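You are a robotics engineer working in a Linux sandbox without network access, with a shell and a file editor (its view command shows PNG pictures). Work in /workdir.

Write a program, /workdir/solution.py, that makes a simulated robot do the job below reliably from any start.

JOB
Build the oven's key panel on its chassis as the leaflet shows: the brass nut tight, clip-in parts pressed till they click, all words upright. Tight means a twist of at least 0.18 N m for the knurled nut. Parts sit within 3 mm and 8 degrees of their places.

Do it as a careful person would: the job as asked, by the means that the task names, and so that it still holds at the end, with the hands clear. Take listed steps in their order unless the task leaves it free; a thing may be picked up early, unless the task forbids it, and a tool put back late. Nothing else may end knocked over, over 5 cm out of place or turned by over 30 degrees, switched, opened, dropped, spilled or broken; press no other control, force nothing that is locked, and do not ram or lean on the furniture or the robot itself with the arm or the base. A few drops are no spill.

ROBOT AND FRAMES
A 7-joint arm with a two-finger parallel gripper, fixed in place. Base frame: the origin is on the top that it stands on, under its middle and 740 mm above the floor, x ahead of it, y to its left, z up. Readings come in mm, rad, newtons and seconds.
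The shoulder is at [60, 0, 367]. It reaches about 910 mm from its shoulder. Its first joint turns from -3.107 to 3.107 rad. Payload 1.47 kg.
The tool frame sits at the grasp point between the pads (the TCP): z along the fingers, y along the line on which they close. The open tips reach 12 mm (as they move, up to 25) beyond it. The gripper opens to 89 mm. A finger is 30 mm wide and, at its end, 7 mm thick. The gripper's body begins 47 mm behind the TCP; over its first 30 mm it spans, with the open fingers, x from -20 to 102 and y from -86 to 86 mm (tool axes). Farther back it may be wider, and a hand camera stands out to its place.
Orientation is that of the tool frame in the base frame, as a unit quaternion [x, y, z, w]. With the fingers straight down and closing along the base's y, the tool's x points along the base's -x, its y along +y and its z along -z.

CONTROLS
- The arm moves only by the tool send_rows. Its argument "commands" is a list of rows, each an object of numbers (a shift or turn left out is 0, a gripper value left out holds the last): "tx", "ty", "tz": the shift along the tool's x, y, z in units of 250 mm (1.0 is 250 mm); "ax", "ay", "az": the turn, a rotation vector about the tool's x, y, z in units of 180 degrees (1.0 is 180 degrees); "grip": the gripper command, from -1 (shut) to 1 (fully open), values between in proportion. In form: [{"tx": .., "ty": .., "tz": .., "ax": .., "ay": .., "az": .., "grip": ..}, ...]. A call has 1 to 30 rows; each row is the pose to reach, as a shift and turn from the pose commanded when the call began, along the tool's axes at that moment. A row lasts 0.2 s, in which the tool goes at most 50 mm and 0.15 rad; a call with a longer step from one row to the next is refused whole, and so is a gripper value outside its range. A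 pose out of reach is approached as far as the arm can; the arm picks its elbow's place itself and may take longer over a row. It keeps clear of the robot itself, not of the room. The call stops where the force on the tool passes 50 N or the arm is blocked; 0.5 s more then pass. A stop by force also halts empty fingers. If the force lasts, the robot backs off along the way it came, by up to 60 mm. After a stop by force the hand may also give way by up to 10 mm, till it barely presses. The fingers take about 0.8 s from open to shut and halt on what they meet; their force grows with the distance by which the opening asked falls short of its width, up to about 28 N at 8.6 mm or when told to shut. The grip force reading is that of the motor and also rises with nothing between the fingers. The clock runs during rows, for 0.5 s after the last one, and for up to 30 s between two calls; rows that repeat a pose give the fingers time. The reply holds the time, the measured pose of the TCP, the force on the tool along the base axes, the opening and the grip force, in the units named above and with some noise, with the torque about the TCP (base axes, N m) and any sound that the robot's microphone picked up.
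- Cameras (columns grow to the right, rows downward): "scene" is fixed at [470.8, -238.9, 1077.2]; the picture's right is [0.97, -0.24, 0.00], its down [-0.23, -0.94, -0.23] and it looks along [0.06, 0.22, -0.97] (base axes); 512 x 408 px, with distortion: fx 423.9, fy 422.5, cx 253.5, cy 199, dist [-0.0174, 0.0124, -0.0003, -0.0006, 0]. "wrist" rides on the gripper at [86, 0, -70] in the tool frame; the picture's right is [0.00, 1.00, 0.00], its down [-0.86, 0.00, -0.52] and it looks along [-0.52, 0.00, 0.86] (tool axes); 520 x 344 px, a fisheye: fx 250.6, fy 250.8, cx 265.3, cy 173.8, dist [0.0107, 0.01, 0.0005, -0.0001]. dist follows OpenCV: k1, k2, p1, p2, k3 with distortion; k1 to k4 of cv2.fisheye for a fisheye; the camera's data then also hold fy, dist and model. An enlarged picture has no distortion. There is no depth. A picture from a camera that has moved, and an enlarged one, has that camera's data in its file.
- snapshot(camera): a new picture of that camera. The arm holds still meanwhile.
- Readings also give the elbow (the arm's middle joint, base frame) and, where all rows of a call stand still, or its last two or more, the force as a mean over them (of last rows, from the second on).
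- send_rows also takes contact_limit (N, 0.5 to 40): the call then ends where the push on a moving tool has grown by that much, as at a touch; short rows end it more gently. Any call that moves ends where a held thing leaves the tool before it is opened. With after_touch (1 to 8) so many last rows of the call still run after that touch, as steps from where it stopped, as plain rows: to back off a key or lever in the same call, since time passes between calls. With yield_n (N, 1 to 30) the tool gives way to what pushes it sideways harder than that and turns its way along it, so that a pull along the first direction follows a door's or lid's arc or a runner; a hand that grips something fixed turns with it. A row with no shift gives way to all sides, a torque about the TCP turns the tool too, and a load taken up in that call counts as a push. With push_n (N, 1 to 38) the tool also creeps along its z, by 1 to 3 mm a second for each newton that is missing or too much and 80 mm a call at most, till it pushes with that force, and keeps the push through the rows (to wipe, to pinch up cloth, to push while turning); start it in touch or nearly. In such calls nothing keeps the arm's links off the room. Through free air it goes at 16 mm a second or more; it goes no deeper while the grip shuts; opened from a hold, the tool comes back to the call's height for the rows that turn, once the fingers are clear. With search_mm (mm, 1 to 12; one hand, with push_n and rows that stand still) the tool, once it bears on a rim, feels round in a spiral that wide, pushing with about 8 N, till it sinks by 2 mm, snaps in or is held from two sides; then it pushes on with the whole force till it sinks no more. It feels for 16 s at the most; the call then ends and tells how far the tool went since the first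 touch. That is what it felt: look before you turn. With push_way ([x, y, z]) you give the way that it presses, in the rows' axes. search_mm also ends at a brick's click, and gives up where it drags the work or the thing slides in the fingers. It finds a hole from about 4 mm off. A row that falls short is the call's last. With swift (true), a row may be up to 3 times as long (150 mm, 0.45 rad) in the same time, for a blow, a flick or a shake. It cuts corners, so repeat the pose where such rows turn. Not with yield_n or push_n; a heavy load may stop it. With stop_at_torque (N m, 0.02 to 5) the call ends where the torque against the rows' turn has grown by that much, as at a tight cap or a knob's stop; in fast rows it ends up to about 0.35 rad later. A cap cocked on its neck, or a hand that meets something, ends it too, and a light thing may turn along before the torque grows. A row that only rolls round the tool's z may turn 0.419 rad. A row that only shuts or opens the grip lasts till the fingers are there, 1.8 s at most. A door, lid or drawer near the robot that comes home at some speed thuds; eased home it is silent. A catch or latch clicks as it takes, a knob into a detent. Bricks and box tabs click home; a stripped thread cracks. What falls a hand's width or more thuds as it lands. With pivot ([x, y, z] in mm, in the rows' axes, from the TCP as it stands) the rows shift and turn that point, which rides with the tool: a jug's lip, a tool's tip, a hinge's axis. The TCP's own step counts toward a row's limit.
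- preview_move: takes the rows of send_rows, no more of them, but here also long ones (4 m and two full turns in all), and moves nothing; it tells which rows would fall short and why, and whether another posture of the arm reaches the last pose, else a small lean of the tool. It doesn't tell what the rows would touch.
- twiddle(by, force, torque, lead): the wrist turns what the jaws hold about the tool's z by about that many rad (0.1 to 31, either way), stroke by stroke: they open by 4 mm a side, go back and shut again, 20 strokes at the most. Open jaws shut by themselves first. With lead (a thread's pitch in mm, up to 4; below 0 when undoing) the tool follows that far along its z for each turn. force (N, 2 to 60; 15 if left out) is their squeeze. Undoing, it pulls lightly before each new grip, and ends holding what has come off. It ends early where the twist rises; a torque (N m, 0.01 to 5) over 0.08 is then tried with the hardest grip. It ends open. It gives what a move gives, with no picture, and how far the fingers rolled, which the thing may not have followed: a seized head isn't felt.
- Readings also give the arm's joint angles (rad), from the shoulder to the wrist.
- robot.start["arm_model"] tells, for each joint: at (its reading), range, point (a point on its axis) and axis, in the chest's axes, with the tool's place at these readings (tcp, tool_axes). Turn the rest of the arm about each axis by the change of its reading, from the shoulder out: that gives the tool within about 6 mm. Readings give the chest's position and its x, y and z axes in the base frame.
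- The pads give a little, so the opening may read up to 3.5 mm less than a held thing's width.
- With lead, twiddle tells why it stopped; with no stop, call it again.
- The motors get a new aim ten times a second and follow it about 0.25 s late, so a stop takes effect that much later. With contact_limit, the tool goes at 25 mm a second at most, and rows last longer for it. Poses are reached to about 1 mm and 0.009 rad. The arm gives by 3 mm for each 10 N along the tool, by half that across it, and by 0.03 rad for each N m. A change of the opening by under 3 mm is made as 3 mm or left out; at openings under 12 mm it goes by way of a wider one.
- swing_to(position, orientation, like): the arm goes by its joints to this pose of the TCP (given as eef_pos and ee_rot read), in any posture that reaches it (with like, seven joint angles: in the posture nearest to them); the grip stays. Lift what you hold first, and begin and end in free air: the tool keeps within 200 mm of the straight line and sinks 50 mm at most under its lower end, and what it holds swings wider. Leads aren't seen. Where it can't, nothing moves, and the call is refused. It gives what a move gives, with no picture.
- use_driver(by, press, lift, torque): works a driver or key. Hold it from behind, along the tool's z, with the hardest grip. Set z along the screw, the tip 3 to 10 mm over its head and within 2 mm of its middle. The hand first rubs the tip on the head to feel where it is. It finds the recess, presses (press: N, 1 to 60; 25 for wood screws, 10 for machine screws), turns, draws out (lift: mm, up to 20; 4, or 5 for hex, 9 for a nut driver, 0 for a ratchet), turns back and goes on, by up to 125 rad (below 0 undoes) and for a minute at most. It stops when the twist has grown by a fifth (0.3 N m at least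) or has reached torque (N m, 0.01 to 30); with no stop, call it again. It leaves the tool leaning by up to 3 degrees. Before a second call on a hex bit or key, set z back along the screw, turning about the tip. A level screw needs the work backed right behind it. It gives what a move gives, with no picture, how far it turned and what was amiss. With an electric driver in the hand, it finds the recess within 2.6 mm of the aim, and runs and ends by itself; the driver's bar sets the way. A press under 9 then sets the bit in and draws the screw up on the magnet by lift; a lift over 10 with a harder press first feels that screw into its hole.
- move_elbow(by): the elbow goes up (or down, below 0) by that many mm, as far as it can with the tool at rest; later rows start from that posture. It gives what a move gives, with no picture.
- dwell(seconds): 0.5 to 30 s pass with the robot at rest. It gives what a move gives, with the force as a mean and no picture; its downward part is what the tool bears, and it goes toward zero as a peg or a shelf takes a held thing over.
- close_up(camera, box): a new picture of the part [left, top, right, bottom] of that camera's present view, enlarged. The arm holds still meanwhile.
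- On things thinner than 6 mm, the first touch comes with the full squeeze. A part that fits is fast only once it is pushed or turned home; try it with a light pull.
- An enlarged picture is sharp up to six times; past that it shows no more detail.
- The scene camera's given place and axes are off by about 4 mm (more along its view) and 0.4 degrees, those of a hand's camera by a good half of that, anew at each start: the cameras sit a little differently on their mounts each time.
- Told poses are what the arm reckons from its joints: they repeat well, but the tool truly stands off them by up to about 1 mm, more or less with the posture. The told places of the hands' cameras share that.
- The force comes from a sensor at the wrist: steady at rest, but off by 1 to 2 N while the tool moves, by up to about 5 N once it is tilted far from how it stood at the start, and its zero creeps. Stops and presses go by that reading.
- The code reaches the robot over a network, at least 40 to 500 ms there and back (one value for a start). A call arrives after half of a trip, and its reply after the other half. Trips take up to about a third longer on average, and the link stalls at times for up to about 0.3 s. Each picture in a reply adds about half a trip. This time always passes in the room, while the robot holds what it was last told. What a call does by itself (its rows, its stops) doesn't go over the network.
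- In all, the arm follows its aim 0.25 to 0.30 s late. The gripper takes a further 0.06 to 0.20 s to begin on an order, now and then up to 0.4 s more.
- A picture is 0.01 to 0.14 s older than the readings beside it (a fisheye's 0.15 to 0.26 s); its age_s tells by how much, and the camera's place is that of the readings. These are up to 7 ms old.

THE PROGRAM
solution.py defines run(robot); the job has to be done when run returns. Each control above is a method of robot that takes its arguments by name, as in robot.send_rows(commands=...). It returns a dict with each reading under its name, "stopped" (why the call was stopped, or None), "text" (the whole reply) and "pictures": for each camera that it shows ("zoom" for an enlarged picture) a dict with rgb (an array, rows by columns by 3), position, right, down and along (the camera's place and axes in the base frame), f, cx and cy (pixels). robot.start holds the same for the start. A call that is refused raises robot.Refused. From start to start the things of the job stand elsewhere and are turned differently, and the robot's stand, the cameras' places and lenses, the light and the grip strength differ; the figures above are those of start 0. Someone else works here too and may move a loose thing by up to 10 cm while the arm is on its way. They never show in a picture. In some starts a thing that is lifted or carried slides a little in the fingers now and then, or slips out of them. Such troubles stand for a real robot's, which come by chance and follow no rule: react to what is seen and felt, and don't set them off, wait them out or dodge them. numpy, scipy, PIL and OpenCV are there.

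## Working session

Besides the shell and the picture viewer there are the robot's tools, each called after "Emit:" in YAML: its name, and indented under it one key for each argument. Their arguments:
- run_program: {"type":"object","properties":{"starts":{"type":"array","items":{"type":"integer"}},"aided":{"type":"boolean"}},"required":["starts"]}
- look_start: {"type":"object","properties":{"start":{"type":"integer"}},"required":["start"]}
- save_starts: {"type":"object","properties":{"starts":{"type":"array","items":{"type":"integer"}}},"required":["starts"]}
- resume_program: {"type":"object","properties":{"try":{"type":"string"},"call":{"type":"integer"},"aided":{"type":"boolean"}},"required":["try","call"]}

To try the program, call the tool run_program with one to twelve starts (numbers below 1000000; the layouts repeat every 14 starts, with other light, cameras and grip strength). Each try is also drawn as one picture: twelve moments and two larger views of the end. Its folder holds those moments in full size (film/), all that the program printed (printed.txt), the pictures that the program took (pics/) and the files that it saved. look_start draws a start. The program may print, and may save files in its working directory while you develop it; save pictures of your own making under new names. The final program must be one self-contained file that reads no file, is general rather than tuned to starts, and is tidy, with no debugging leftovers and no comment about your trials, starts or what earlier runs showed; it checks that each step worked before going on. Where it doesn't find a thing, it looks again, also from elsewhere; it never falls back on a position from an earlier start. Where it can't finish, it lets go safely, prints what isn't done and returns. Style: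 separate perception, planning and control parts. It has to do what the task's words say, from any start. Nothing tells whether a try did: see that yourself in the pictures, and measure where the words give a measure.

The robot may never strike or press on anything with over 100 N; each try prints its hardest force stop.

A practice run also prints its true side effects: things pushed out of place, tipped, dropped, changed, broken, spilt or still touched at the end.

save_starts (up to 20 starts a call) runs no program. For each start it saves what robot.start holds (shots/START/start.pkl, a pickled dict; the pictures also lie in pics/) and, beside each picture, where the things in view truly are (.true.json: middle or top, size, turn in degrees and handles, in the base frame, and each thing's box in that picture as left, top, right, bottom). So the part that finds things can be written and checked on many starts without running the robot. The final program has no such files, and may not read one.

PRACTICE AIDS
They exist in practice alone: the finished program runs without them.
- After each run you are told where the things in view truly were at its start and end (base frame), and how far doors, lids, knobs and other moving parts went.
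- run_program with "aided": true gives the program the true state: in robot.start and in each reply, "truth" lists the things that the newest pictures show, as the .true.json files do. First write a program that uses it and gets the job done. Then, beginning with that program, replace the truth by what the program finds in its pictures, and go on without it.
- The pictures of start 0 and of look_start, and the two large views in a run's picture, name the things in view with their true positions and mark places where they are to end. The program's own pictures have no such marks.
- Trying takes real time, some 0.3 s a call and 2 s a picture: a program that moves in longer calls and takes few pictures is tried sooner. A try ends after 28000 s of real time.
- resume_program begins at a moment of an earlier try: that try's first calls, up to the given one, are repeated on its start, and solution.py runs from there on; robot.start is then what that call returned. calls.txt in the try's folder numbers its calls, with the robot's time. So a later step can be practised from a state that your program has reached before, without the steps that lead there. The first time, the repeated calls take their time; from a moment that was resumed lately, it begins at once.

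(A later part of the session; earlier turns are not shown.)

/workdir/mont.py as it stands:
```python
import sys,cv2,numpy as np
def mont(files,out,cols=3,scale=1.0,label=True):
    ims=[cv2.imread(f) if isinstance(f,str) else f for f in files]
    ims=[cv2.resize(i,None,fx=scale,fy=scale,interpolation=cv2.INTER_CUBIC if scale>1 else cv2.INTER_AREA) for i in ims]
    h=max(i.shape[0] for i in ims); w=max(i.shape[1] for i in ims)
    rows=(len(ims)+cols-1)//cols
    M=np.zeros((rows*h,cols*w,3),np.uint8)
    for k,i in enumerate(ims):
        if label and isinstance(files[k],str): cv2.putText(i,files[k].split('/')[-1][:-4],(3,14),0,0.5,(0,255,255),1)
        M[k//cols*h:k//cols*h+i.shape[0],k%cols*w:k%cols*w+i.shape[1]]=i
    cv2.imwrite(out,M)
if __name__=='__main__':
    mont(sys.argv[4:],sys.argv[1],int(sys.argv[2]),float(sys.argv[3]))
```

```bash
cd /workdir && cat src/39_scene.py src/50_kinematics.py src/70_arm.py src/72_survey.py; cat dev/t72.py
```

```text
@dataclass
class Scene:
    """What is known of the bench."""
    chassis: np.ndarray
    table: np.ndarray                              # its colour
    edge: float                                    # its front edge, as a y of the chassis' frame
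    fixtures: list                                 # (shape, pose) of what is never moved
    loose: dict = field(default_factory=dict)      # poses of the parts on the table
    fitted: list = field(default_factory=list)     # the parts on the chassis

    def things(self, but=None, fixtures=True):
        parts = {**self.loose, **{part: self.seat(part) for part in self.fitted}}
        return ([(CHASSIS, self.chassis)] + self.fixtures * fixtures
                + [(part.body.solid, place) for part, place in parts.items() if part is not but])

    def neighbours(self, part, within):
        """The loose parts that stand near a loose part, the nearest first."""
        points = apply(self.loose[part], part.body.skin())
        gaps = {other: other.body.solid.gap(apply(inverse(place), points)).min()
                for other, place in self.loose.items() if other is not part}
        return sorted((other for other in gaps if gaps[other] < within), key=gaps.get)

    def from_edge(self, points):
        """How far points lie inside the table's front edge."""
        return apply(inverse(self.chassis), points)[..., 1] - self.edge

    def assembly(self):
        """The chassis and the parts on it as one shape."""
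        shape = Shape().add(CHASSIS, (0, 0, 0))
        for part in self.fitted:
            shape.add(part.body.shape, part.seat)
        return shape

    def seat(self, part):
        return self.chassis @ flat_pose(*part.seat, part.turn)

    def over_seat(self, part, place):
        """How far a part at a pose is above its home, if it is over its place and the right way round; else None."""
        body, offset = part.body, inverse(self.seat(part)) @ part.body.tidied(place)
        turn = 0.0 if body.round else wrap(yaw_of(offset), np.pi * (1 + part.worded))
        x, y, z = apply(offset, body.centre) - body.centre
        return z if offset[2, 2] > 0.98 and abs(turn) < 0.12 and np.hypot(x, y) < 2.8 and z > -2.5 else None

    def in_guides(self, part):
        """Whether a loose part is on its place and needs a push at the most."""
        height = self.over_seat(part, self.loose[part])
        return height is not None and height < (part.body.guided + 0.5 if part.joint == "clip" else 2.0)

    def mark_fitted(self, part):
        del self.loose[part]
        self.fitted.append(part)


# =============================================================================
# Planning: what the arm reaches, what the hand would meet, and how to take a part
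# =============================================================================

class Kinematics:
    """The arm's joints, from the model that the robot gives at the start."""

    # Joint angles to start from, the joint that keeps its angle, and how near to the robot and how far it is of use.
    # The first posture has the elbow up. Two turn the wrist outward, which lets the hand come close to the robot's
    # stand, two swing the elbow aside, and the last stretches the arm out with a straight wrist.
    POSTURES = [((0, 0.4, 0, 2.0, 0, 0.8, 0), 2, (0, 1000)),
                ((0, 0.4, 0, 2.9, 2.5, 0.1, 0), 4, (0, 330)), ((0, 0.4, 0, 2.9, -2.5, 0.1, 0), 4, (0, 330)),
                ((0, 0.4, 0.7, 2.0, 0, 0.8, 0), 2, (0, 760)), ((0, 0.4, -0.7, 2.0, 0, 0.8, 0), 2, (0, 760)),
                ((0, 1.3, 0, 1.1, 0, 0.0, 0), 4, (760, 1000))]

    def __init__(self, start):
        model = start["arm_model"]
        chest = pose(start["chest position"])
        chest[:3, :3] = np.transpose(start["chest axes"])
        self.zero, self.limits = np.array(model["at"]), np.array(model["range"])
        self.points, self.axes = apply(chest, model["point"]), unit(model["axis"]) @ chest[:3, :3].T
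        self.tool = pose(apply(chest, model["tcp"]))
        self.tool[:3, :3] = chest[:3, :3] @ Rotation.from_matrix(np.transpose(model["tool_axes"])).as_matrix()

    def forward(self, joints):
        """Tool poses, joint points and joint axes for rows of joint angles."""
        T = np.tile(np.eye(4), (len(joints), 1, 1))
        points, axes = [], []
        for point, axis, angle in zip(self.points, self.axes, (joints - self.zero).T):
            points.append(T[:, :3, :3] @ point + T[:, :3, 3])
            axes.append(T[:, :3, :3] @ axis)
            step = np.tile(np.eye(4), (len(joints), 1, 1))
            step[:, :3, :3] = Rotation.from_rotvec(angle[:, None] * axis).as_matrix()
            step[:, :3, 3] = point - step[:, :3, :3] @ point
            T = T @ step
        return T @ self.tool, np.stack(points, 1), np.stack(axes, 1)

    def solve(self, goals, posture=0):
        """Joint angles for tool poses in one of the postures, and whether each is reached with something to spare."""
        goals = np.reshape(goals, (-1, 4, 4))
        wrist = goals[:, :3, 3] - 200 * goals[:, :3, 2] - self.points[0]
        seed, kept, _ = self.POSTURES[posture]
        joints = np.tile(np.array(seed, float), (len(goals), 1))
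        azimuth = np.arctan2(wrist[:, 1], wrist[:, 0])
        joints[:, 0] = azimuth - 0.7 * joints[:, 2]
        joints[:, 6] = wrap(azimuth - joints[:, 4] - np.arctan2(goals[:, 1, 1], goals[:, 0, 1]) + np.pi / 2)
        joints, within = self.follow(goals, joints, kept)
        return joints, within & (np.abs(joints[:, 1] - seed[1]) < (0.6 if kept == 4 else 1.6))

    def follow(self, goals, joints, kept=None):
        """Like solve, but from given joint angles."""
        joints, free = joints.copy(), np.arange(7) != kept
        for _ in range(30):
            tools, points, axes = self.forward(joints)
            turn = Rotation.from_matrix(goals[:, :3, :3] @ tools[:, :3, :3].transpose(0, 2, 1)).as_rotvec()
            miss = np.c_[goals[:, :3, 3] - tools[:, :3, 3], 300 * turn]
            if np.abs(miss).max() < 0.05:
                break
            slopes = np.concatenate([np.cross(axes, tools[:, None, :3, 3] - points), 300 * axes], 2)[:, free]
            damped = slopes @ slopes.transpose(0, 2, 1) + 100 * np.eye(free.sum())
            step = np.linalg.solve(damped, slopes @ miss[..., None])[..., 0]
            joints[:, free] += step / np.maximum(np.abs(step).max(1, keepdims=True) / 0.5, 1)
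        joints[:, 6] = wrap(joints[:, 6])
        shoulder, elbow, wrist = points[:, 1], points[:, 3], points[:, 5]
        length = lambda v: np.linalg.norm(v, axis=1)
        spare = length(elbow - shoulder) + length(wrist - elbow) - length(wrist - shoulder)
        within = ((joints > self.limits[:, 0] + 0.08) & (joints < self.limits[:, 1] - 0.08)).all(1)
        return joints, within & (length(miss) < 1.0) & (spare > 5)

    def trace(self, path, joints):
        """Joint angles along a path of tool poses, each step with the least motion; None where the arm can't follow."""
        rows = [joints]
        for goal in path:
            (angles,), (within,) = self.follow(goal[None], rows[-1][None])
            if not within or np.abs(angles - rows[-1]).max() > 0.6:
                return None
            rows.append(angles)
        return np.array(rows[1:])


# =============================================================================
# Control: the arm
# =============================================================================

class Setback(Exception):
    """A step did not go as planned; it may be tried again."""


class Impasse(Exception):
    """The job can't be taken further."""


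class Arm:
    """The robot's controls, with a record of the commanded pose that rows start from."""

    # How far the tool gives for each newton, along the axes outward from the robot, sideways and up.
    GIVE = np.array([[0.64, 0, 0.28], [0, 0.6, 0], [0.28, 0, 0.53]])

    def __init__(self, robot):
        self.robot, self.reading = robot, robot.start
        self.kinematics = Kinematics(robot.start)
        self.aim = self.tool
        self.lens = View(robot.start["pictures"]["wrist"])
        self.mount = inverse(self.tool) @ self.lens.told
        self.correction = np.eye(4)
        self.tare = np.zeros(3)
        self.heard = []            # sounds since this was last cleared
        self.sounds = Counter()    # all sounds: a clip snaps as it takes and pops as it comes open

    @property
    def tool(self):
        return pose(self.reading["eef_pos"], Rotation.from_quat(self.reading["ee_rot"]).as_rotvec())

    @property
    def opening(self):
        return self.reading["opening"]

    @property
    def joints(self):
        return np.array(self.reading["joint angles"])

    @property
    def force(self):
        return np.array(self.reading["wrist_force"]) - self.tare

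    def call(self, control, **arguments):
        try:
            reply = getattr(self.robot, control)(**arguments)
        except self.robot.Refused as refusal:
            raise Setback(f"{control} was refused: {refusal}") from None
        if "eef_pos" in reply:
            self.reading = reply
        sounds = re.findall(r"\w+", " ".join(re.findall(r"heard: (.*)", reply["text"])))
        self.heard += sounds
        self.sounds.update(sounds)
        return reply

    def poses(self, goals, step):
        """Poses that lead in short straight steps from the commanded one through the goals."""
        for here, goal in zip((self.aim, *goals), goals):
            change = inverse(here) @ goal
            shift, turn = change[:3, 3], turn_of(change)
            count = int(max(1, np.ceil(np.linalg.norm(shift) / step), np.ceil(np.linalg.norm(turn) / 0.14)))
            yield from (here @ pose(shift * k / count, turn * k / count) for k in range(1, count + 1))

    def row(self, goal, opening):
        change = inverse(self.aim) @ goal
        values = np.r_[change[:3, 3] / 250, turn_of(change) / np.pi]
        row = dict(zip(("tx", "ty", "tz", "ax", "ay", "az"), values.tolist()))
        return row if opening is None else dict(row, grip=float(np.clip(2 * opening / FULL_OPENING - 1, -1, 1)))

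    def move(self, *goals, opening=None, step=45.0, hold=0, **options):
        """Go through the goals, or stay, while the jaws go to an opening; returns whether the tool got there."""
        poses = list(self.poses(goals or (self.aim,), step))
        poses += poses[-1:] * hold
        for first in range(0, len(poses), 30):
            some = poses[first:first + 30]
            reply = self.call("send_rows", commands=[self.row(goal, opening) for goal in some], **options)
            if reply["stopped"] or "out of reach" in reply["text"]:
                self.aim = self.tool
                return False
            self.aim = some[-1]
        return True

    def feel(self, goal):
        """Go slowly towards a pose; returns whether the tool touched something on the way."""
        self.tare = np.array(self.reading["wrist_force"])
        return not self.move(goal, step=2.0, contact_limit=4)

    def press(self, force):
        """Bear straight down on what the tool touches with about this force, and with none sideways."""
        x, y = self.tool[:2, 3] - self.kinematics.points[0, :2]
        axes = flat_pose(0, 0, 0, np.arctan2(y, x))[:3, :3]
        self.move(shifted(self.aim, axes @ self.GIVE @ axes.T @ (self.force - force * UP)), step=1.6, hold=1)

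    def swing(self, joints):
        """Go by the joints, in a straight line; in shorter legs or by rows where the robot refuses the whole way."""
        for _ in range(12):
            start = self.joints
            whole = np.abs(joints - start).max()
            shares = [1.0] + [share for share in (0.5, 0.25, 0.7, 0.35, 0.12) if whole > 0.4]
            gone = next((share for share in shares if self.leg(start + share * (joints - start))), None)
            if gone is None:
                gone = min(0.4 / whole, 1.0)
                tools = self.kinematics.forward(np.linspace(start, start + gone * (joints - start), 6))[0]
                if not self.move(*tools[1:], step=25):
                    break
            if gone == 1.0:
                return
        raise Setback("the arm found no way there")

    def leg(self, joints):
        """One swing; returns False where the robot refuses it."""
        goal = self.kinematics.forward(joints[None])[0][0]
        try:
            reply = self.call("swing_to", position=goal[:3, 3].tolist(), like=joints.tolist(),
                              orientation=Rotation.from_matrix(goal[:3, :3]).as_quat().tolist())
        except Setback:
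            return False
        self.aim = self.tool if reply["stopped"] else goal
        if reply["stopped"]:
            raise Setback(f"the arm was stopped on its way: {reply['stopped']}")
        return True

    def camera_at(self, position, yaw, pitch):
        """The tool pose that puts the hand camera at a place; the angles are in degrees."""
        turn = tool_pose((0, 0, 0), np.radians(yaw), np.radians(pitch))
        return shifted(turn, np.array(position) - apply(turn, self.mount[:3, 3]))

    def camera_on(self, point, distance, yaw, pitch):
        """The tool pose that aims the hand camera at a point."""
        along = (self.camera_at(point, yaw, pitch) @ self.mount)[:3, 2]
        return self.camera_at(point - distance * along, yaw, pitch)

    def rest(self):
        self.call("dwell", seconds=0.5)

    def look(self, points=None):
        """A picture from the hand camera: the whole view, or an enlargement that holds these points."""
        if points is None:
            picture = self.call("snapshot", camera="wrist")["pictures"]["wrist"]
        else:
            pixels = self.lens.pixels(apply(inverse(self.tool @ self.mount @ self.correction), points))
            middle, half = (pixels.max(0) + pixels.min(0)) / 2, np.maximum(np.ptp(pixels, axis=0) / 2, 40)
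            middle = np.clip(middle, 20, self.lens.size - 20)
            box = np.r_[np.maximum(middle - half, 0), np.minimum(middle + half, self.lens.size - 1)]
            reply = self.call("close_up", camera="wrist", box=[int(value) for value in np.round(box)])
            picture = reply["pictures"]["zoom"]
        return View(picture, self.correction, [(finger_shape(self.opening), self.tool)])


class Surveyor:
    """Moves the hand camera about and keeps the scene up to date."""

    # The table is looked over in strips: the camera's x, the hand's pitch in degrees, and the strip's first and last x.
    STRIPS = ((330, 0, 60, 340), (420, 15, 270, 550), (640, 15, 480, 760), (800, 20, 690, 970))

    def __init__(self, arm, parts):
        self.arm, self.parts = arm, parts
        self.scene = self.planner = None
        self.last_seen = {}    # poses of the parts before they were looked for anew

    @property
    def wanted(self):
        return [part for part in self.parts if not self.scene or part not in self.scene.fitted]

    def travel(self, joints, held=None, hold=None):
        """Swing to joint angles by a way that is clear of all that is known."""
        load = apply(inverse(hold), held.body.skin()) if held else ()
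        way = self.planner.route(self.arm.joints, joints, self.arm.opening, self.scene.things(held), load)
        if way is None:
            raise Setback("no clear way was found")
        for stop in way:
            self.arm.swing(stop)

    def approach(self, tool, held=None, hold=None):
        """Swing to the standoff of a tool pose."""
        (joints,), (posture,) = self.planner.reachable([tool])
        if posture < 0:
            raise Setback("the place is out of reach")
        self.travel(joints, held, hold)

    def go(self, tool):
        """Take the empty hand to a pose and let it settle; returns whether it can get there."""
        joints, within = self.arm.kinematics.solve(tool)
        cramped = self.planner and self.planner.arm_room(joints, self.arm.opening, self.scene.things())[0] < 8
        if not within[0] or cramped:
            return False
        self.travel(joints[0]) if self.planner else self.arm.swing(joints[0])
        self.arm.rest()
        return True

    def find_bench(self):
        """Find the chassis from high above, calibrate the hand camera on it, and find the two sheets behind it."""
        arm = self.arm
        arm.move(shifted(arm.aim, 80 * UP), opening=FULL_OPENING)
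        for x, y in ((600, -20), (560, 180), (560, -220), (700, 0)):
            if self.go(arm.camera_at((x, y, 480), 0, 12)):
                overview = arm.look()
                chassis = find_chassis(CHASSIS, overview)
                if chassis.score * chassis.seen > 0.35:
                    break
        else:
            raise Impasse("the chassis was not found")
        edge = table_edge(overview, chassis.pose)
        self.scene = Scene(chassis.pose, table_colour(overview, chassis.pose), edge,
                           [(ROBOT_STAND, np.eye(4)), (WALL, chassis.pose @ flat_pose(0, edge))])
        self.planner = Planner(arm.kinematics, self.scene)
        results = [self.calibrate()]
        while results[-1][1].score < 0.65 and len(results) < 3:
            results.append(self.calibrate(25 * len(results)))
        arm.correction, fit = max(results, key=lambda result: result[1].score)
        self.scene.chassis = fit.pose
        self.scene.fixtures += self.find_sheets()

    def calibrate(self, turn=0):
        """The hand camera's correction and the fit of the chassis, from close views on several sides of it."""
        chassis, views = self.scene.chassis, []
        for yaw, y in ((90, 50), (150, 0), (0, 90), (-90, -60), (0, -90)):
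            if self.go(chassis @ tool_pose((0, y, 90), np.radians(yaw - turn))):
                corners = [(x, np.clip(y + by, -135, 135), 0) for x in (-50, 50) for by in (-70, 70)]
                views.append(self.arm.look(apply(chassis, corners)))
        if len(views) < 2:
            raise Impasse("the chassis can't be seen from close by")
        return fit_mount(CHASSIS, views, levelled(fit_mount(CHASSIS, views, chassis)[1].pose))

    def find_sheets(self):
        """The shape and the pose of each sheet; they are looked at from further places while one is in doubt."""
        chassis, best = self.scene.chassis, {}
        for x in (100, -60, 230):
            if self.go(self.arm.camera_at(apply(chassis, (x, 60, 425)), np.degrees(yaw_of(chassis)) + 90, 35)):
                view = self.arm.look()
                for sheet in SHEETS:
                    new = find_sheet(sheet, view, chassis)
                    best[sheet[0]] = max(best.get(sheet[0], new), new, key=lambda fit: fit.score)
                if all(fit.score > 0.62 for fit in best.values()):
                    break
        return [(shape, fit.pose) for shape, fit in best.items()]

    def scan(self, region, parts):
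        """Sightings of parts that stand in a region (x0, y0, x1, y1) of the table."""
        x0, y0, x1, y1 = region
        view = self.arm.look(np.array([(x, y, 0) for x in (x0, x1) for y in (y0, y1)]))
        covers = [(CHASSIS, self.scene.chassis)] + self.scene.fixtures
        return find_parts(view, parts, self.scene, covers, (x0 - 40, y0 - 40, x1 + 40, y1 + 40))

    def survey(self, asides=(0, 90, -90)):
        """Look the whole table over for the parts that are not fitted; again from the sides while one is in doubt."""
        wanted, y, sightings = self.wanted, self.scene.chassis[1, 3], []
        self.arm.move(opening=FULL_OPENING)
        for aside in asides:
            for camera_x, pitch, x0, x1 in self.STRIPS:
                if self.go(self.arm.camera_at((camera_x, y + aside, 450), 0, pitch)):
                    sightings += self.scan((x0, y - 270, x1, y + 30), wanted)
                    sightings += self.scan((x0, y - 10, x1, y + 290), wanted)
            found = assign(sightings)
            if all(part in found and found[part].sure for part in wanted):
                break
        self.last_seen.update(self.scene.loose)
        self.scene.loose = {part: sighting.pose for part, sighting in found.items()}
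        return found

    def scan_round(self, part, point):
        """A sighting of a part that stands on the table not far from a point, or None."""
        x, y, _ = point
        if not self.go(self.arm.camera_at((np.clip(x + 60, 330, 800), y, 420), 0, 18 if x > 300 else 0)):
            return None
        known = [Sighting(other, place, 0.6, True)
                 for other, place in self.scene.loose.items() if other.body is part.body]
        return assign(known + self.scan((x - 130, y - 130, x + 130, y + 130), [part, *self.scene.loose])).get(part)

    def aim_at(self, point, side):
        """Aim the hand camera at a point from about one side, as near as it can; returns whether there was a way."""
        for distance, pitch, turn in itertools.product((215, 300, 390), (-6, 10, 24, 45), (0, 25, -25)):
            tool = self.arm.camera_on(point, distance, side + turn, pitch)
            sight_line = np.linspace(point, (tool @ self.arm.mount)[:3, 3], 20)[2:]
            if clearance(self.scene.fixtures, sight_line[None], 0.0)[0] > 5 and self.go(tool):
                return True
        return False

    def hunt(self, part, point, reach=60):
        """A sighting of a part that lies any way round near a point, from views on up to four sides, or None."""
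        point, margin = np.r_[point[:2], 18.0], 0.3 * max(part.body.size)
        field_of_view = point + grid(72 + margin, 12)
        views = [self.arm.look(field_of_view) for side in (-90, 0, 90, 180) if self.aim_at(point, side)]
        if len(views) < 2:
            return None
        sighting = find_fallen(part, views, point, reach + margin, self.scene)
        centre = apply(sighting.pose, part.body.centre)
        off_centre = np.linalg.norm((centre - point)[:2]) > (55 if sighting.quality > 0.7 else 25)
        if reach > 25 and sighting.quality > 0.25 and off_centre:
            return self.hunt(part, centre, 25) or sighting
        return sighting

    def searches(self, part, last, fallen):
        """Ever wider looks for a part: round its last place, all over the table, and on the chassis."""
        standing = lambda sighting: sighting if sighting and sighting.sure else None
        if last is not None:
            if not fallen:
                yield standing(self.scan_round(part, last[:3, 3]))
            yield self.hunt(part, last[:3, 3])
        seen = self.survey((0, 90)).get(part)
        if seen:
            yield (fallen or not seen.sure) and self.hunt(part, seen.pose[:3, 3], 25) or standing(seen)
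        around = [] if last is None else [last[:3, 3] + 100 * heading(turn) for turn in np.arange(6) * np.pi / 3]
        for point in around + [apply(self.scene.chassis, (0, y, 0)) for y in (-85, 0, 85)]:
            yield self.hunt(part, point)

    def look_for(self, part, fallen):
        """Find a part again that is not where it was; returns whether its print was read."""
        last = self.last_seen[part] = self.scene.loose.pop(part, self.last_seen.get(part))
        best = None
        self.arm.move(opening=FULL_OPENING)
        for sighting in self.searches(part, last, fallen):
            best = sighting if sighting and (not best or sighting.quality > best.quality) else best
            if best and best.quality > 0.5:
                break
        if not best or best.quality < 0.33:
            raise Impasse(f"the {part.name} was not found")
        # The nut's two ends look alike: it is taken to lie the way round that it was left.
        other_way = part.joint == "thread" and last is not None and last[:3, 2] @ best.pose[:3, 2] < -0.5
        self.scene.loose[part] = best.pose @ part.body.flip if other_way else best.pose
        return best.legible
import sys
A=sys.argv[1:]; sys.argv=sys.argv[:1]; __name__='x'
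exec(open('/workdir/dev/t25.py').read())
parts,sc,kin,pl=world('/workdir/runs/033_start103'); P={p.name:p for p in parts}; j=kin.solve(tool_pose((500,0,250),0))[0][0]
if len(A)<3: sc.fixtures=sc.fixtures[:2]
for name in A[0].split(','):
    part=P[name]
    for x,y in eval(A[1]):
        row=''; t=time.time()
        for yaw in ([0] if part.body.round else range(0,180,20)):
            T=flat_pose(x,y,0,np.radians(yaw)); sc.loose={part:T}
            if ROBOT_STAND.gap(apply(T,part.body.skin())).min()<1: row+='  # '; continue
            g=pl.grasp(part,j); row+='  . ' if g is None else '%3d '%g.cost
        print('%-14s %d %d %s %.0fs'%(name,x,y,row,time.time()-t),flush=True)
```

```bash
cd /workdir && ls runs | tail -30; ls runs/037_start117 runs/037_start117/film; cat runs/037_start117/printed.txt; cat runs/037_start128/printed.txt;  cat runs/037_start129/printed.txt
```

```text
034_start101
034_start103
034_start104
034_start108
034_start96
034_start97
035_start105
035_start106
035_start107
035_start109
035_start110
035_start111
035_start112
035_start113
035_start114
035_start115
035_start116
035_start122
037_start117
037_start118
037_start119
037_start120
037_start121
037_start123
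037_start124
037_start125
037_start126
037_start127
037_start128
037_start129
runs/037_start117:
calls.txt
film
film.png
pics
printed.txt
solution.py

runs/037_start117/film:
00_0s.png
01_54s.png
02_110s.png
03_178s.png
04_282s.png
05_447s.png
06_694s.png
07_872s.png
08_1087s.png
09_1344s.png
10_1660s.png
11_1964s.png
display board: it is not where it was seen
display board: no way to take it was found
display board: no way to take it was found
display board: no way to take it was found
display board: no way to take it was found
display board: no way to take it was found
display board: no way to take it was found
display board: no way to take it was found
display board: no way to take it was found
Stopped: the display board could not be fitted
Not done: display board, scale ring, left spring, right spring, knurled nut, key frame, display cover, blue cap, orange cap, yellow cap, white cap, purple cap, black cap, START key, STOP key, OPEN key, timer knob
display board: its print can't be read
left spring: it is not seen on its place
blue cap: it is not where it was seen
The key panel is built, with the nut tight and 15 clicks heard.
beeper: it is not where it was seen
switch board: it is not where it was seen
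display board: the jaws did not get it
The key panel is built, with the nut tight and 15 clicks heard.
```

```bash
cd /workdir && ls runs/037_start128/pics | wc -l; cat runs/037_start128/calls.txt | sed -n 1,400p | grep -n -i -E "close_up|snapshot" | sed -n 1,80p
```

```text
246
4:4 6.0 s snapshot
7:7 11.1 s close_up
10:10 14.8 s close_up
13:13 20.3 s close_up
16:16 24.0 s close_up
19:19 28.1 s close_up
22:22 35.2 s snapshot
26:26 42.7 s close_up
27:27 46.9 s close_up
30:30 55.4 s close_up
31:31 59.3 s close_up
34:34 66.7 s close_up
35:35 70.0 s close_up
38:38 78.4 s close_up
39:39 81.1 s close_up
42:42 87.8 s close_up
43:43 94.9 s close_up
46:46 102.0 s close_up
47:47 106.6 s close_up
50:50 114.2 s close_up
51:51 117.4 s close_up
54:54 125.5 s close_up
55:55 127.9 s close_up
59:59 136.3 s close_up
69:69 155.0 s close_up
72:72 158.7 s close_up
75:75 163.7 s close_up
83:83 175.3 s close_up
87:87 179.9 s close_up
97:97 197.9 s close_up
100:100 202.1 s close_up
103:103 207.6 s close_up
112:112 220.8 s close_up
116:116 226.0 s close_up
121:121 234.2 s close_up
124:124 238.0 s close_up
127:127 241.7 s close_up
130:130 245.9 s close_up
134:134 261.1 s close_up
145:145 283.6 s close_up
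148:148 287.3 s close_up
151:151 295.0 s close_up
160:160 308.2 s close_up
164:164 314.8 s close_up
174:174 334.1 s close_up
177:177 338.6 s close_up
180:180 345.5 s close_up
193:193 362.4 s close_up
198:198 368.7 s close_up
201:201 372.6 s close_up
204:204 376.9 s close_up
211:211 386.8 s close_up
216:216 393.8 s close_up
219:219 397.4 s close_up
222:222 401.2 s close_up
225:225 408.3 s close_up
229:229 422.1 s close_up
239:239 440.7 s close_up
242:242 444.5 s close_up
245:245 449.6 s close_up
252:252 459.6 s close_up
256:256 465.2 s close_up
259:259 468.9 s close_up
262:262 474.7 s close_up
273:273 631.8 s close_up
278:278 640.2 s close_up
290:290 668.9 s close_up
293:293 673.1 s close_up
296:296 679.6 s close_up
304:304 691.8 s close_up
309:309 697.5 s close_up
319:319 715.5 s close_up
322:322 719.7 s close_up
325:325 725.3 s close_up
335:335 741.4 s close_up
340:340 746.9 s close_up
345:345 752.9 s close_up
349:349 761.4 s close_up
352:352 765.2 s close_up
356:356 774.9 s close_up
```

View /workdir/runs/037_start117/film.png

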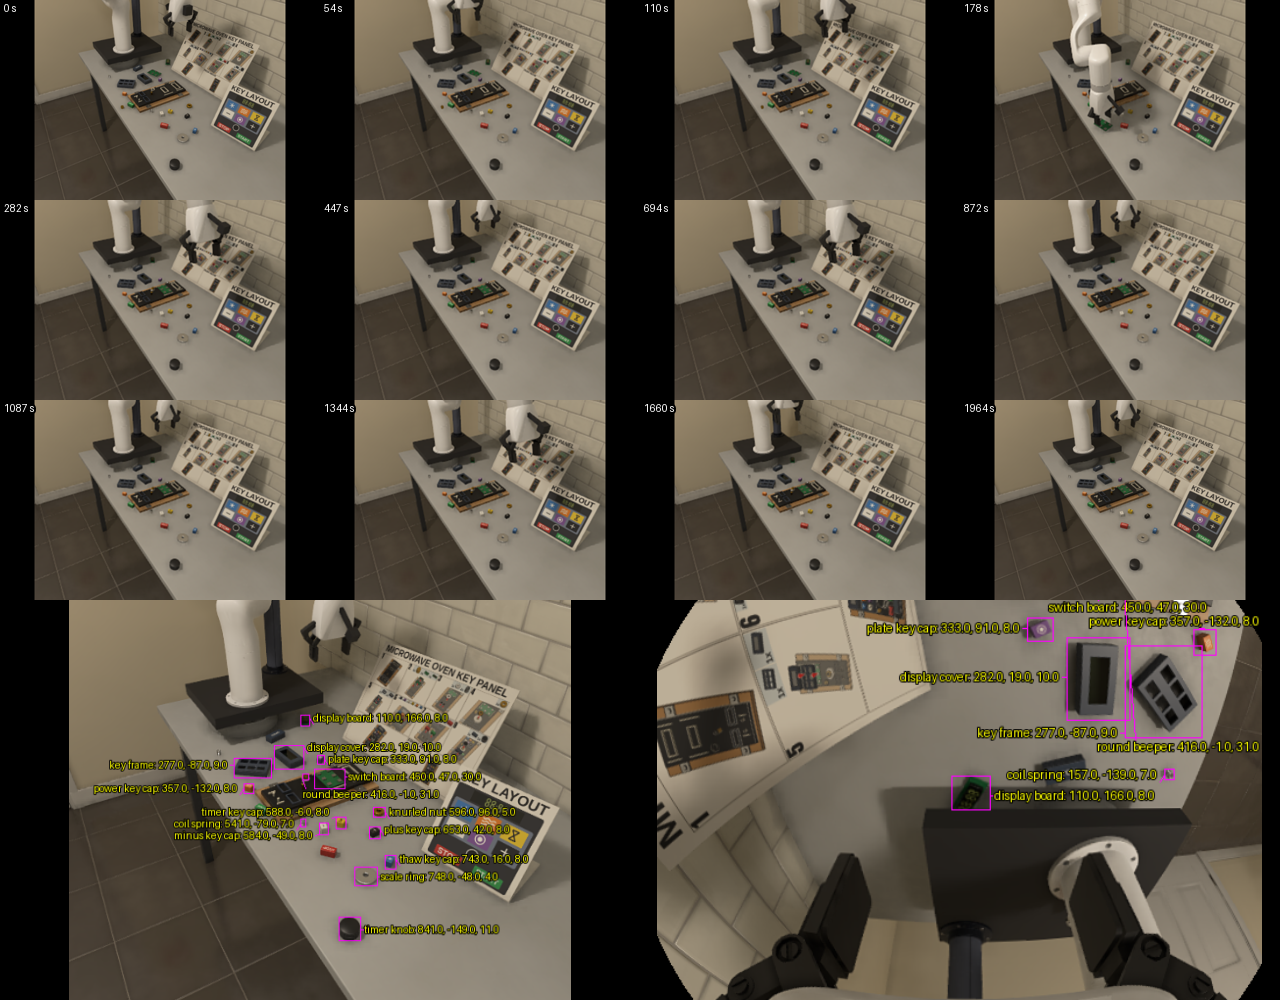

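```bash
cd /workdir && ls runs/037_start128/pics | grep png | sed -n 38,75p | tr '\n' ' '; sed -n 174,262p runs/037_start128/calls.txt | awk '{printf "%s:%s:%s ", $1,$2,$4}'
```

```text
152_zoom.png 155_zoom.png 158_zoom.png 163_zoom.png 175_zoom.png 179_zoom.png 182_zoom.png 192_zoom.png 196_zoom.png 207_zoom.png 211_zoom.png 214_zoom.png 228_zoom.png 233_zoom.png 236_zoom.png 240_zoom.png 247_zoom.png 252_zoom.png 256_zoom.png 259_zoom.png 262_zoom.png 267_zoom.png 277_zoom.png 281_zoom.png 284_zoom.png 291_zoom.png 295_zoom.png 299_zoom.png 302_zoom.png 315_zoom.png 321_zoom.png 333_zoom.png 337_zoom.png 340_zoom.png 348_zoom.png 353_zoom.png 364_zoom.png 367_zoom.png 174:334.1:close_up 175:336.7:send_rows 176:338.5:send_rows 177:338.6:close_up 178:339.8:send_rows 179:345.4:send_rows 180:345.5:close_up 181:346.7:send_rows 182:349.1:send_rows 183:350.5:send_rows 184:351.8:send_rows 185:353.1:send_rows 186:354.4:send_rows 187:355.6:send_rows 188:356.9:send_rows 189:358.2:send_rows 190:359.4:send_rows 191:360.5:send_rows 192:362.2:send_rows 193:362.4:close_up 194:363.3:send_rows 195:364.9:send_rows 196:367.1:swing_to 197:368.6:send_rows 198:368.7:close_up 199:371.2:send_rows 200:372.5:send_rows 201:372.6:close_up 202:373.8:send_rows 203:376.7:send_rows 204:376.9:close_up 205:378.1:send_rows 206:380.7:send_rows 207:382.1:send_rows 208:383.4:send_rows 209:385.0:send_rows 210:386.7:send_rows 211:386.8:close_up 212:388.4:send_rows 213:390.1:send_rows 214:392.4:swing_to 215:393.6:dwell 216:393.8:close_up 217:396.2:swing_to 218:397.3:dwell 219:397.4:close_up 220:399.9:swing_to 221:401.0:dwell 222:401.2:close_up 223:407.0:swing_to 224:408.2:dwell 225:408.3:close_up 226:417.1:send_rows 227:420.5:swing_to 228:422.0:send_rows 229:422.1:close_up 230:424.9:send_rows 231:426.1:send_rows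 232:427.2:send_rows 233:430.6:send_rows 234:434.7:send_rows 235:435.9:send_rows 236:437.4:send_rows 237:439.1:swing_to 238:440.6:send_rows 239:440.7:close_up 240:443.1:send_rows 241:444.4:send_rows 242:444.5:close_up 243:445.7:send_rows 244:449.4:send_rows 245:449.6:close_up 246:450.9:send_rows 247:453.4:send_rows 248:454.9:send_rows 249:456.2:send_rows 250:457.8:send_rows 251:459.4:send_rows 252:459.6:close_up 253:460.6:send_rows 254:463.6:swing_to 255:465.0:send_rows 256:465.2:close_up 257:467.5:send_rows 258:468.8:send_rows 259:468.9:close_up 260:470.0:send_rows 261:474.6:send_rows 262:474.7:close_up 
```

```bash
cd /workdir && cat src/20_product.py
```

```text
# =============================================================================
# Product data: the parts, the chassis and the leaflet's steps
# =============================================================================
# A part's frame has its origin in the middle of its underside and x the way its words read.
# The chassis' frame has its origin in the middle of the plate's top and y towards the display.

PLATE_HEIGHT, WOOD_SIZE = 24.0, (139.5, 278.5)
THREAD_PITCH, NUT_TORQUE = 1.0, 0.25    # mm, and N m with a margin over the 0.18 asked for
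DISPLAY_Y, KEYS_Y, WELLS_Y, OPEN_Y = 101.7, 33.67, -81.34, -114.37
BEEPER_AT, SHAFT_AT = (-34.0, -14.36), (0.0, -40.35)
KEY_PITCH = (26.0, 14.5)
UP_FACE = (0, 1)
KEY_PLACES = [(i * KEY_PITCH[0], j * KEY_PITCH[1]) for j in (1, -1) for i in (-1, 0, 1)]


@dataclass(eq=False)
class Body:
    """What parts of one build have in common."""
    size: tuple
    shape: Shape
    entry: float         # how far above home it can first meet something
    guided: float        # how far above home it is safely within its guides
    tips: float          # height of the finger tips over its underside while it is fitted
    round: bool = False
    deck: float = None   # height of the face that has its outline, if that is not its top
    head: tuple = None   # length and width of a block on that face, which the jaws may take instead
    web: tuple = None    # width of what is between two windows in its top, and the y of such pairs
    prod: tuple = None   # height and heading of the shut finger tips where they press on it
    coiled: bool = False
    either_end: bool = False    # it is the same upside down
    hollow: float = None        # depth of its hollow underside, whose floor has a bore

    def __post_init__(self):
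        self.deck, self.head = self.deck or self.size[2], self.head or self.size[:2]
        self.prod = self.prod or (self.size[2], -np.pi / 2)
        self.centre = UP * self.size[2] / 2
        self.flip = self.rolled((np.pi, 0, 0))
        self.solid = Shape().post(self.size[0] / 2, 0, self.size[2]) if self.round else self.shape

    def outline(self, grow=0.0, z=0.0, step=3.0):
        """Points round the body's footprint."""
        a, b = self.size[0] / 2 + grow, self.size[1] / 2 + grow
        if self.round:
            angles = np.linspace(0, 2 * np.pi, int(2 * np.pi * a / step) + 4, endpoint=False)
            return np.c_[a * np.cos(angles), a * np.sin(angles), 0 * angles + z]
        xs, ys = np.linspace(-a, a, int(2 * a / step) + 2), np.linspace(-b, b, int(2 * b / step) + 2)
        return np.array([(x, y, z) for x in xs for y in (-b, b)] + [(x, y, z) for x in (-a, a) for y in ys[1:-1]])

    def corners(self, grow=0.0):
        a, b = self.size[0] / 2 + grow, self.size[1] / 2 + grow
        return box_corners((-a, -b, 0), (a, b, self.size[2]))

    def skin(self):
        """Points over the body's sides and underside."""
        rings = [self.outline(-inset, 0.0, 7.0) for inset in np.arange(0, self.size[1] / 2, 7.0)]
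        return np.concatenate(rings + [self.outline(0.0, z, 7.0) for z in (self.size[2] / 2, self.size[2])])

    def rolled(self, turn):
        """A turn about the body's centre."""
        return pose(self.centre, turn) @ pose(-self.centre)

    def tidied(self, place):
        """Of the poses that look alike, the one that is most upright and, if the body is round, has its y level."""
        if self.either_end and place[2, 2] < 0:
            place = place @ self.flip
        return place @ flat_pose(0, 0, 0, np.arctan2(place[2, 1], place[2, 0])) if self.round else place

    def on_ground(self, turn):
        """The pose of the body, turned so, that touches the table with its centre over the origin."""
        place = pose(turn=turn_of(turn)) @ pose(-self.centre)
        return shifted(place, -apply(place, self.corners())[:, 2].min() * UP)

    def on_face(self, place):
        """The pose in which the body lies on the table on the face that looks down the most."""
        place = self.tidied(place)
        face = np.argmax(np.abs(place[2, :3]))
        lying = self.on_ground(turn_between(np.sign(place[2, face]) * place[:3, face], UP) @ place)
        return shifted(lying, apply(place, self.centre) * (1, 1, 0))


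@dataclass(eq=False)
class Part:
    name: str
    body: Body
    colour: tuple              # red, green and blue, with the table's grey as one
    seat: tuple                # its origin on the chassis when it is home
    mark: np.ndarray = None    # what is printed on its top
    worded: bool = False
    joint: str = "clip"        # or "thread", or "rest" for a part that only lies on its place
    turn: float = 0.0          # heading of the hand on the chassis while a round part is fitted


MARK_SCALE = 4    # pixels of a mark to the mm


def stroke_mark(size, strokes, width, light=True):
    """A printed sign, drawn from strokes; rows run with y."""
    fine = 8 * MARK_SCALE
    image = np.zeros((size[1] * fine, size[0] * fine), np.uint8)
    lines = [np.round((np.array(stroke) + np.array(size) / 2) * fine).astype(np.int32) for stroke in strokes]
    cv2.polylines(image, lines, False, 255, int(width * fine))
    return cv2.resize(image, None, fx=1 / 8, fy=1 / 8, interpolation=cv2.INTER_AREA) * np.float32(1 if light else -1)


def hole_mark(diameter):
    return stroke_mark((int(diameter) + 6,) * 2, [[(0, -0.05), (0, 0.05)]], diameter, light=False)


LETTERS = {
    "S": [[(1, .8), (.75, 1), (.25, 1), (0, .78), (.2, .56), (.8, .44), (1, .22), (.75, 0), (.25, 0), (0, .2)]],
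    "T": [[(0, 1), (1, 1)], [(.5, 1), (.5, 0)]],
    "O": [[(0, .3), (0, .7), (.28, 1), (.72, 1), (1, .7), (1, .3), (.72, 0), (.28, 0), (0, .3)]],
    "P": [[(0, 0), (0, 1), (.75, 1), (1, .8), (1, .6), (.75, .4), (0, .4)]],
    "A": [[(0, 0), (.5, 1), (1, 0)], [(.15, .3), (.85, .3)]],
    "R": [[(0, 0), (0, 1), (.7, 1), (.92, .82), (.92, .62), (.7, .45), (0, .45)], [(.55, .45), (1, 0)]],
    "E": [[(1, 0), (0, 0), (0, 1), (1, 1)], [(0, .5), (.9, .5)]],
    "N": [[(0, 0), (0, 1), (1, 0), (1, 1)]],
}


def word_mark(word, spans, height):
    width = 0.19 * height
    strokes = [(left + width / 2, (width - height) / 2) + np.array(stroke) * (right - left - width, height - width)
               for letter, (left, right) in zip(word, spans) for stroke in LETTERS[letter]]
    return stroke_mark((int(spans[-1][1]) * 2 + 2, 10), strokes, width)


def cap_marks():
    """The signs on the six small caps, in the order of the key card."""
    around, along = np.linspace(0, 2 * np.pi, 25), np.linspace(-5.7, 5.7, 25)
    circle = np.c_[np.cos(around), np.sin(around)]
    signs = [([[4.2 * circle[k], -4.2 * circle[k]] for k in (2, 6, 10)], True),
             ([np.c_[along, y - 0.7 * np.sin(along * 1.15)] for y in (-2.8, 0, 2.8)], True),
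             ([[(-2.7, 4.2), (2.7, 4.2), (-2.7, -4.2), (2.7, -4.2), (-2.7, 4.2)]], False),
             ([[(-3.5, 0), (3.5, 0)]], False),
             ([radius * circle for radius in (4.4, 1.8, 1.0, 0.3)], True),
             ([[(-3.5, 0), (3.5, 0)], [(0, -3.5), (0, 3.5)]], True)]
    return [stroke_mark((15, 10), strokes, 1.1, light) for strokes, light in signs]


def washer_shape(radius, bore, height, chamfer):
    shape = Shape().turned([(bore + 1, 0), (radius - chamfer, 0), (radius, chamfer), (radius, height - chamfer),
                            (radius - chamfer, height), (bore + 1, height), (bore, height - 1),
                            (bore, 1), (bore + 1, 0)])
    shape.posts.pop()
    return shape


def peg_shape(radius, height, foot, head, **look):
    return Shape().turned([(0, 0), (radius - foot, 0), (radius, foot), (radius, height - head),
                           (radius - head, height), (0, height)], **look)


def spring_shape():
    shape = Shape().turned([(0, 0), (5.4, 0), (5.4, 13.5), (0, 13.5)], count=16)
    return shape.circle(4.2, 13.5, UP_FACE, (-1, 0), count=16)


def key_shape(size):
    return Shape().box(size[:2], 0, size[2], bevel=0.5)


def display_board_shape():
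    shape = Shape().box((66, 28), 6.9, 8.5, bevel=0.3)
    return shape.box((49.5, 18.8), 8.5, 16.4, bevel=0.3).box((50, 18), 0, 6.9, bevel=0.3)


def switch_board_shape():
    shape = Shape().box((72, 47), 6.9, 8.5, bevel=0.3).box((40, 18), 0, 6.9, bevel=0.3)
    for at in KEY_PLACES:
        shape.rim((10, 10), 12.5, 1, at, bevel=0.4, step=5).block((10, 10), 8.5, 12.5, at)
    return shape


def frame_shape():
    shape = Shape().box((88, 58), 0, 18, bevel=0.5).rim((82, 52), 0, -1, inward=True)
    for at in KEY_PLACES:
        shape.rim((20.8, 14.8), 18, 1, at, inward=True, bevel=0.3, step=5)
    return shape


def cover_shape():
    shape = Shape().box((84, 44), 0, 20, bevel=0.4).rim((78, 38), 0, -1, inward=True)
    return shape.rim((56.5, 24.4), 20, 1, inward=True, weight=2.0)


def chassis_shape():
    shape = Shape().box((95, 264), -11, 0.4, bevel=1.0, step=9, weight=0.3).block(WOOD_SIZE, -PLATE_HEIGHT, -11)
    shape.collar((56.7, 24.7), (50.5, 18.5), 0.6, 5.8, (0, DISPLAY_Y), tone=1, bevel=0.75)
    shape.collar((46.7, 24.7), (40.5, 18.5), 0.6, 5.8, (0, KEYS_Y), tone=1, bevel=0.75)
    for side in (-1, 1):
        for x, y, length in ((37.2, DISPLAY_Y, 37.2), (39.2, KEYS_Y, 51.2), (23.2, OPEN_Y, 19.3)):
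            shape.box((3, length), 0.6, 5.8, (side * x, y), tone=1, bevel=1.06)
        for y in (-90, 90):
            shape.block((22, 25), -11, 2, (side * 58.6, y))
        shape.collar((38.65, 22.65), (32.5, 16.55), 0.6, 6.9, (side * 25, WELLS_Y), bevel=0.75)
        shape.turned([(0, 0.4), (3.05, 0.4), (3.05, 9.7), (1.85, 10.9), (0, 10.9)], (side * 12.5, OPEN_Y),
                     tone=1, count=12)
    shape.turned([(7.22, 0.6), (9.45, 0.6), (10.35, 1.5), (10.35, 4), (9.45, 4.9), (8.12, 4.9), (7.22, 4),
                  (7.22, 1.8), (8, 0.6)], BEEPER_AT, tone=1)
    shape.turned([(0, 0.4), (5, 0.4), (5, 18), (3.4, 19.6), (3, 19.6), (3, 27.2), (1.8, 28.4), (0, 28.4)], SHAFT_AT,
                 count=16, weight=0.5)
    return shape


def leaflet_shape():
    """A leaning sheet's frame has its origin in the middle of its foot and y up the sheet."""
    shape = Shape().rim((421, 298), 0, 1, (0, 149), step=12).block((421, 298), -100, 0, (0, 149))
    for x, y0 in ((-202, 8), (-101, 95), (1, 8), (103, 95), (204, 8)):
        shape.edge((x, y0, 0), (x, 270, 0), UP, (1, 0, 0), step=15, weight=0.5)
    return shape.rim((34, 67), 0, 1, (104, 46), step=6)


def card_shape():
    shape = Shape().rim((201, 201), 0, 1, (0, 100), step=12).block((201, 201), -100, 0, (0, 100))
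    return shape.rim((178, 160), 0, 1, (0, 88), step=10).rim((164, 76), 0, 1, (0, 99), step=10, weight=0.5)


CHASSIS = chassis_shape()
SHEET_LEAN = pose(turn=(np.radians(60), 0, 0))
# Each sheet's shape, and where it may stand: a middle in the chassis' frame, a distance and an angle.
SHEETS = [(leaflet_shape(), (0, 230), 200, 20), (card_shape(), (350, 230), 210, 50)]
ROBOT_STAND = (Shape().block((400, 346), 68, 102, (-59, 43)).block((320, 230), 0, 70, (-50, 10))
               .post(72, 100, 440, (60, 0)))
WALL = Shape().block((2400, 100), -30, 1200, (0, 740))    # behind the table; its origin is on the table's front edge


def leaflet_steps():
    """The parts in the order in which the leaflet has them fitted."""
    gold, green, slate = (1.05, 0.78, 0.24), (0.30, 0.68, 0.38), (0.46, 0.50, 0.58)
    beeper = Body((14, 14, 13), peg_shape(7, 13.3, 0.8, 0.6).circle(1.4, 13.3, UP_FACE, UP_FACE, count=8, weight=3),
                  5, 3.3, 6.5, round=True)
    switch_board = Body((72, 47, 12.5), switch_board_shape(), 6, 4.3, 2.5, deck=8.5, prod=(8.5, 0.0))
    display_board = Body((66, 28, 16.4), display_board_shape(), 6, 4.3, 2.5, deck=8.5, head=(49.5, 18.8))
    ring = Body((46, 46, 7.6), washer_shape(23.1, 5.35, 7.6, 0.85), 23, 1.5, 1.8, round=True)
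    spring = Body((11, 11, 14), spring_shape(), 11, 1.5, 7, round=True, coiled=True, either_end=True)
    nut = Body((25.5, 25.5, 9), washer_shape(12.65, 5.26, 9.2, 0.8), 16, 8.5, 2.0, round=True)
    frame = Body((88, 58, 18), frame_shape(), 12, 4.3, 6, web=(31.2, (-KEY_PITCH[1], KEY_PITCH[1])))
    cover = Body((84, 44, 20), cover_shape(), 14, 4.3, 9)
    cap = Body((20, 14, 16), key_shape((20, 14, 16)), 6, 4.9, 10)
    key = Body((32, 16, 17), key_shape((32, 16, 17)), 7, 5.4, 9.5)
    bar = Body((56, 26, 18), key_shape((56, 26, 18)), 14, 4.3, 9)
    knob = Body((36, 36, 21), peg_shape(18.1, 21.3, 0.8, 0.1).circle(14.4, 0, (0, -1), (-1, 0)),
                19, 6.3, 8, round=True, hollow=9.5)
    caps = {"blue": (0.38, 0.70, 1.08), "orange": (1.33, 0.74, 0.27), "yellow": (1.36, 1.16, 0.33),
            "white": (1.33, 1.33, 1.28), "purple": (0.78, 0.52, 0.93), "black": (0.27, 0.27, 0.27)}
    colon = stroke_mark((4, 14), [[(0, y - 0.1), (0, y + 0.1)] for y in (1.2, -4.45)], 2.0)
    start = word_mark("START", [(-12.5, -8), (-7.6, -3.1), (-3.2, 1.8), (2.6, 7.4), (7.8, 12.3)], 5.4)
    stop = word_mark("STOP", [(-12.4, -7), (-6.4, -1), (-0.7, 5.8), (6.7, 12)], 6.4)
    opens = word_mark("OPEN", [(-14.8, -7.4), (-6.1, -0.1), (1.1, 7.1), (8.3, 14.7)], 7.4)
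    return [
        Part("beeper", beeper, gold, (*BEEPER_AT, 0), hole_mark(2.8)),
        Part("switch board", switch_board, green, (0, KEYS_Y, 0)),
        Part("display board", display_board, green, (0, DISPLAY_Y, 0), colon, worded=True),
        Part("scale ring", ring, (1.3, 1.3, 1.3), (*SHAFT_AT, 0), joint="rest", turn=np.radians(-75)),
        Part("left spring", spring, (0.7, 0.7, 0.7), (-12.5, OPEN_Y, 0), joint="rest"),
        Part("right spring", spring, (0.7, 0.7, 0.7), (12.5, OPEN_Y, 0), joint="rest"),
        Part("knurled nut", nut, gold, (*SHAFT_AT, 7.6), joint="thread"),
        Part("key frame", frame, slate, (0, KEYS_Y, 0)),
        Part("display cover", cover, slate, (0, DISPLAY_Y, 0)),
        *[Part(f"{name} cap", cap, colour, (x, KEYS_Y + y, 12), mark)
          for (name, colour), (x, y), mark in zip(caps.items(), KEY_PLACES, cap_marks())],
        Part("START key", key, (0.36, 0.88, 0.45), (25, WELLS_Y, 0), start, worded=True),
        Part("STOP key", key, (1.12, 0.33, 0.30), (-25, WELLS_Y, 0), stop, worded=True),
        Part("OPEN key", bar, slate, (0, OPEN_Y, 0), opens, worded=True),
        Part("timer knob", knob, (0.3, 0.3, 0.3), (*SHAFT_AT, 8.7)),
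    ]


# The hand, in the tool frame.

FULL_OPENING = 89.0
RELEASE = 4.5    # how much the jaws open to let a fitted part go


def tip_reach(opening):
    """How far the finger tips stand beyond the TCP; the fingers swing on links as they shut."""
    return np.sqrt(55.0 ** 2 - (opening / 2 - 9.0) ** 2) - 30.0


def finger_shape(opening):
    shape, tip = Shape(), tip_reach(opening)
    for side, (width, thickness, back, front) in itertools.product((-1, 1), ((30, 7, 38, 0), (18, 13, 38, 10))):
        shape.block((width, thickness), tip - back, tip - front, (0, side * (opening + thickness) / 2))
    return shape


def palm_shape(opening):
    """The fingers' links, the gripper's body and the camera on its stalk."""
    shape, tip = Shape(), tip_reach(opening)
    for side, (thickness, back, front) in itertools.product((-1, 1), ((22, 50, 38), (35, 62, 50))):
        shape.block((34, thickness), tip - back, tip - front, (0, side * (opening + thickness) / 2))
    shape.block((34, 106 + 0.76 * opening), -95, tip - 62).block((40, 112), -77, -47).block((60, 116), -105, -77)
    shape.block((76, 116), -200, -105).block((38, 48), -138, -85, (-39, 0))
    return shape.block((40, 30), -98, -57, (90, 0)).block((50, 14), -130, -85, (55, 0))
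```

```bash
cd /workdir && P=runs/037_start128/pics; python3 mont.py v/a.png 4 0.62 $P/214_zoom.png $P/228_zoom.png $P/233_zoom.png $P/236_zoom.png $P/240_zoom.png $P/247_zoom.png $P/252_zoom.png $P/256_zoom.png $P/259_zoom.png $P/262_zoom.png $P/267_zoom.png $P/277_zoom.png $P/281_zoom.png $P/284_zoom.png $P/291_zoom.png $P/295_zoom.png
```

```text
(no output)
```

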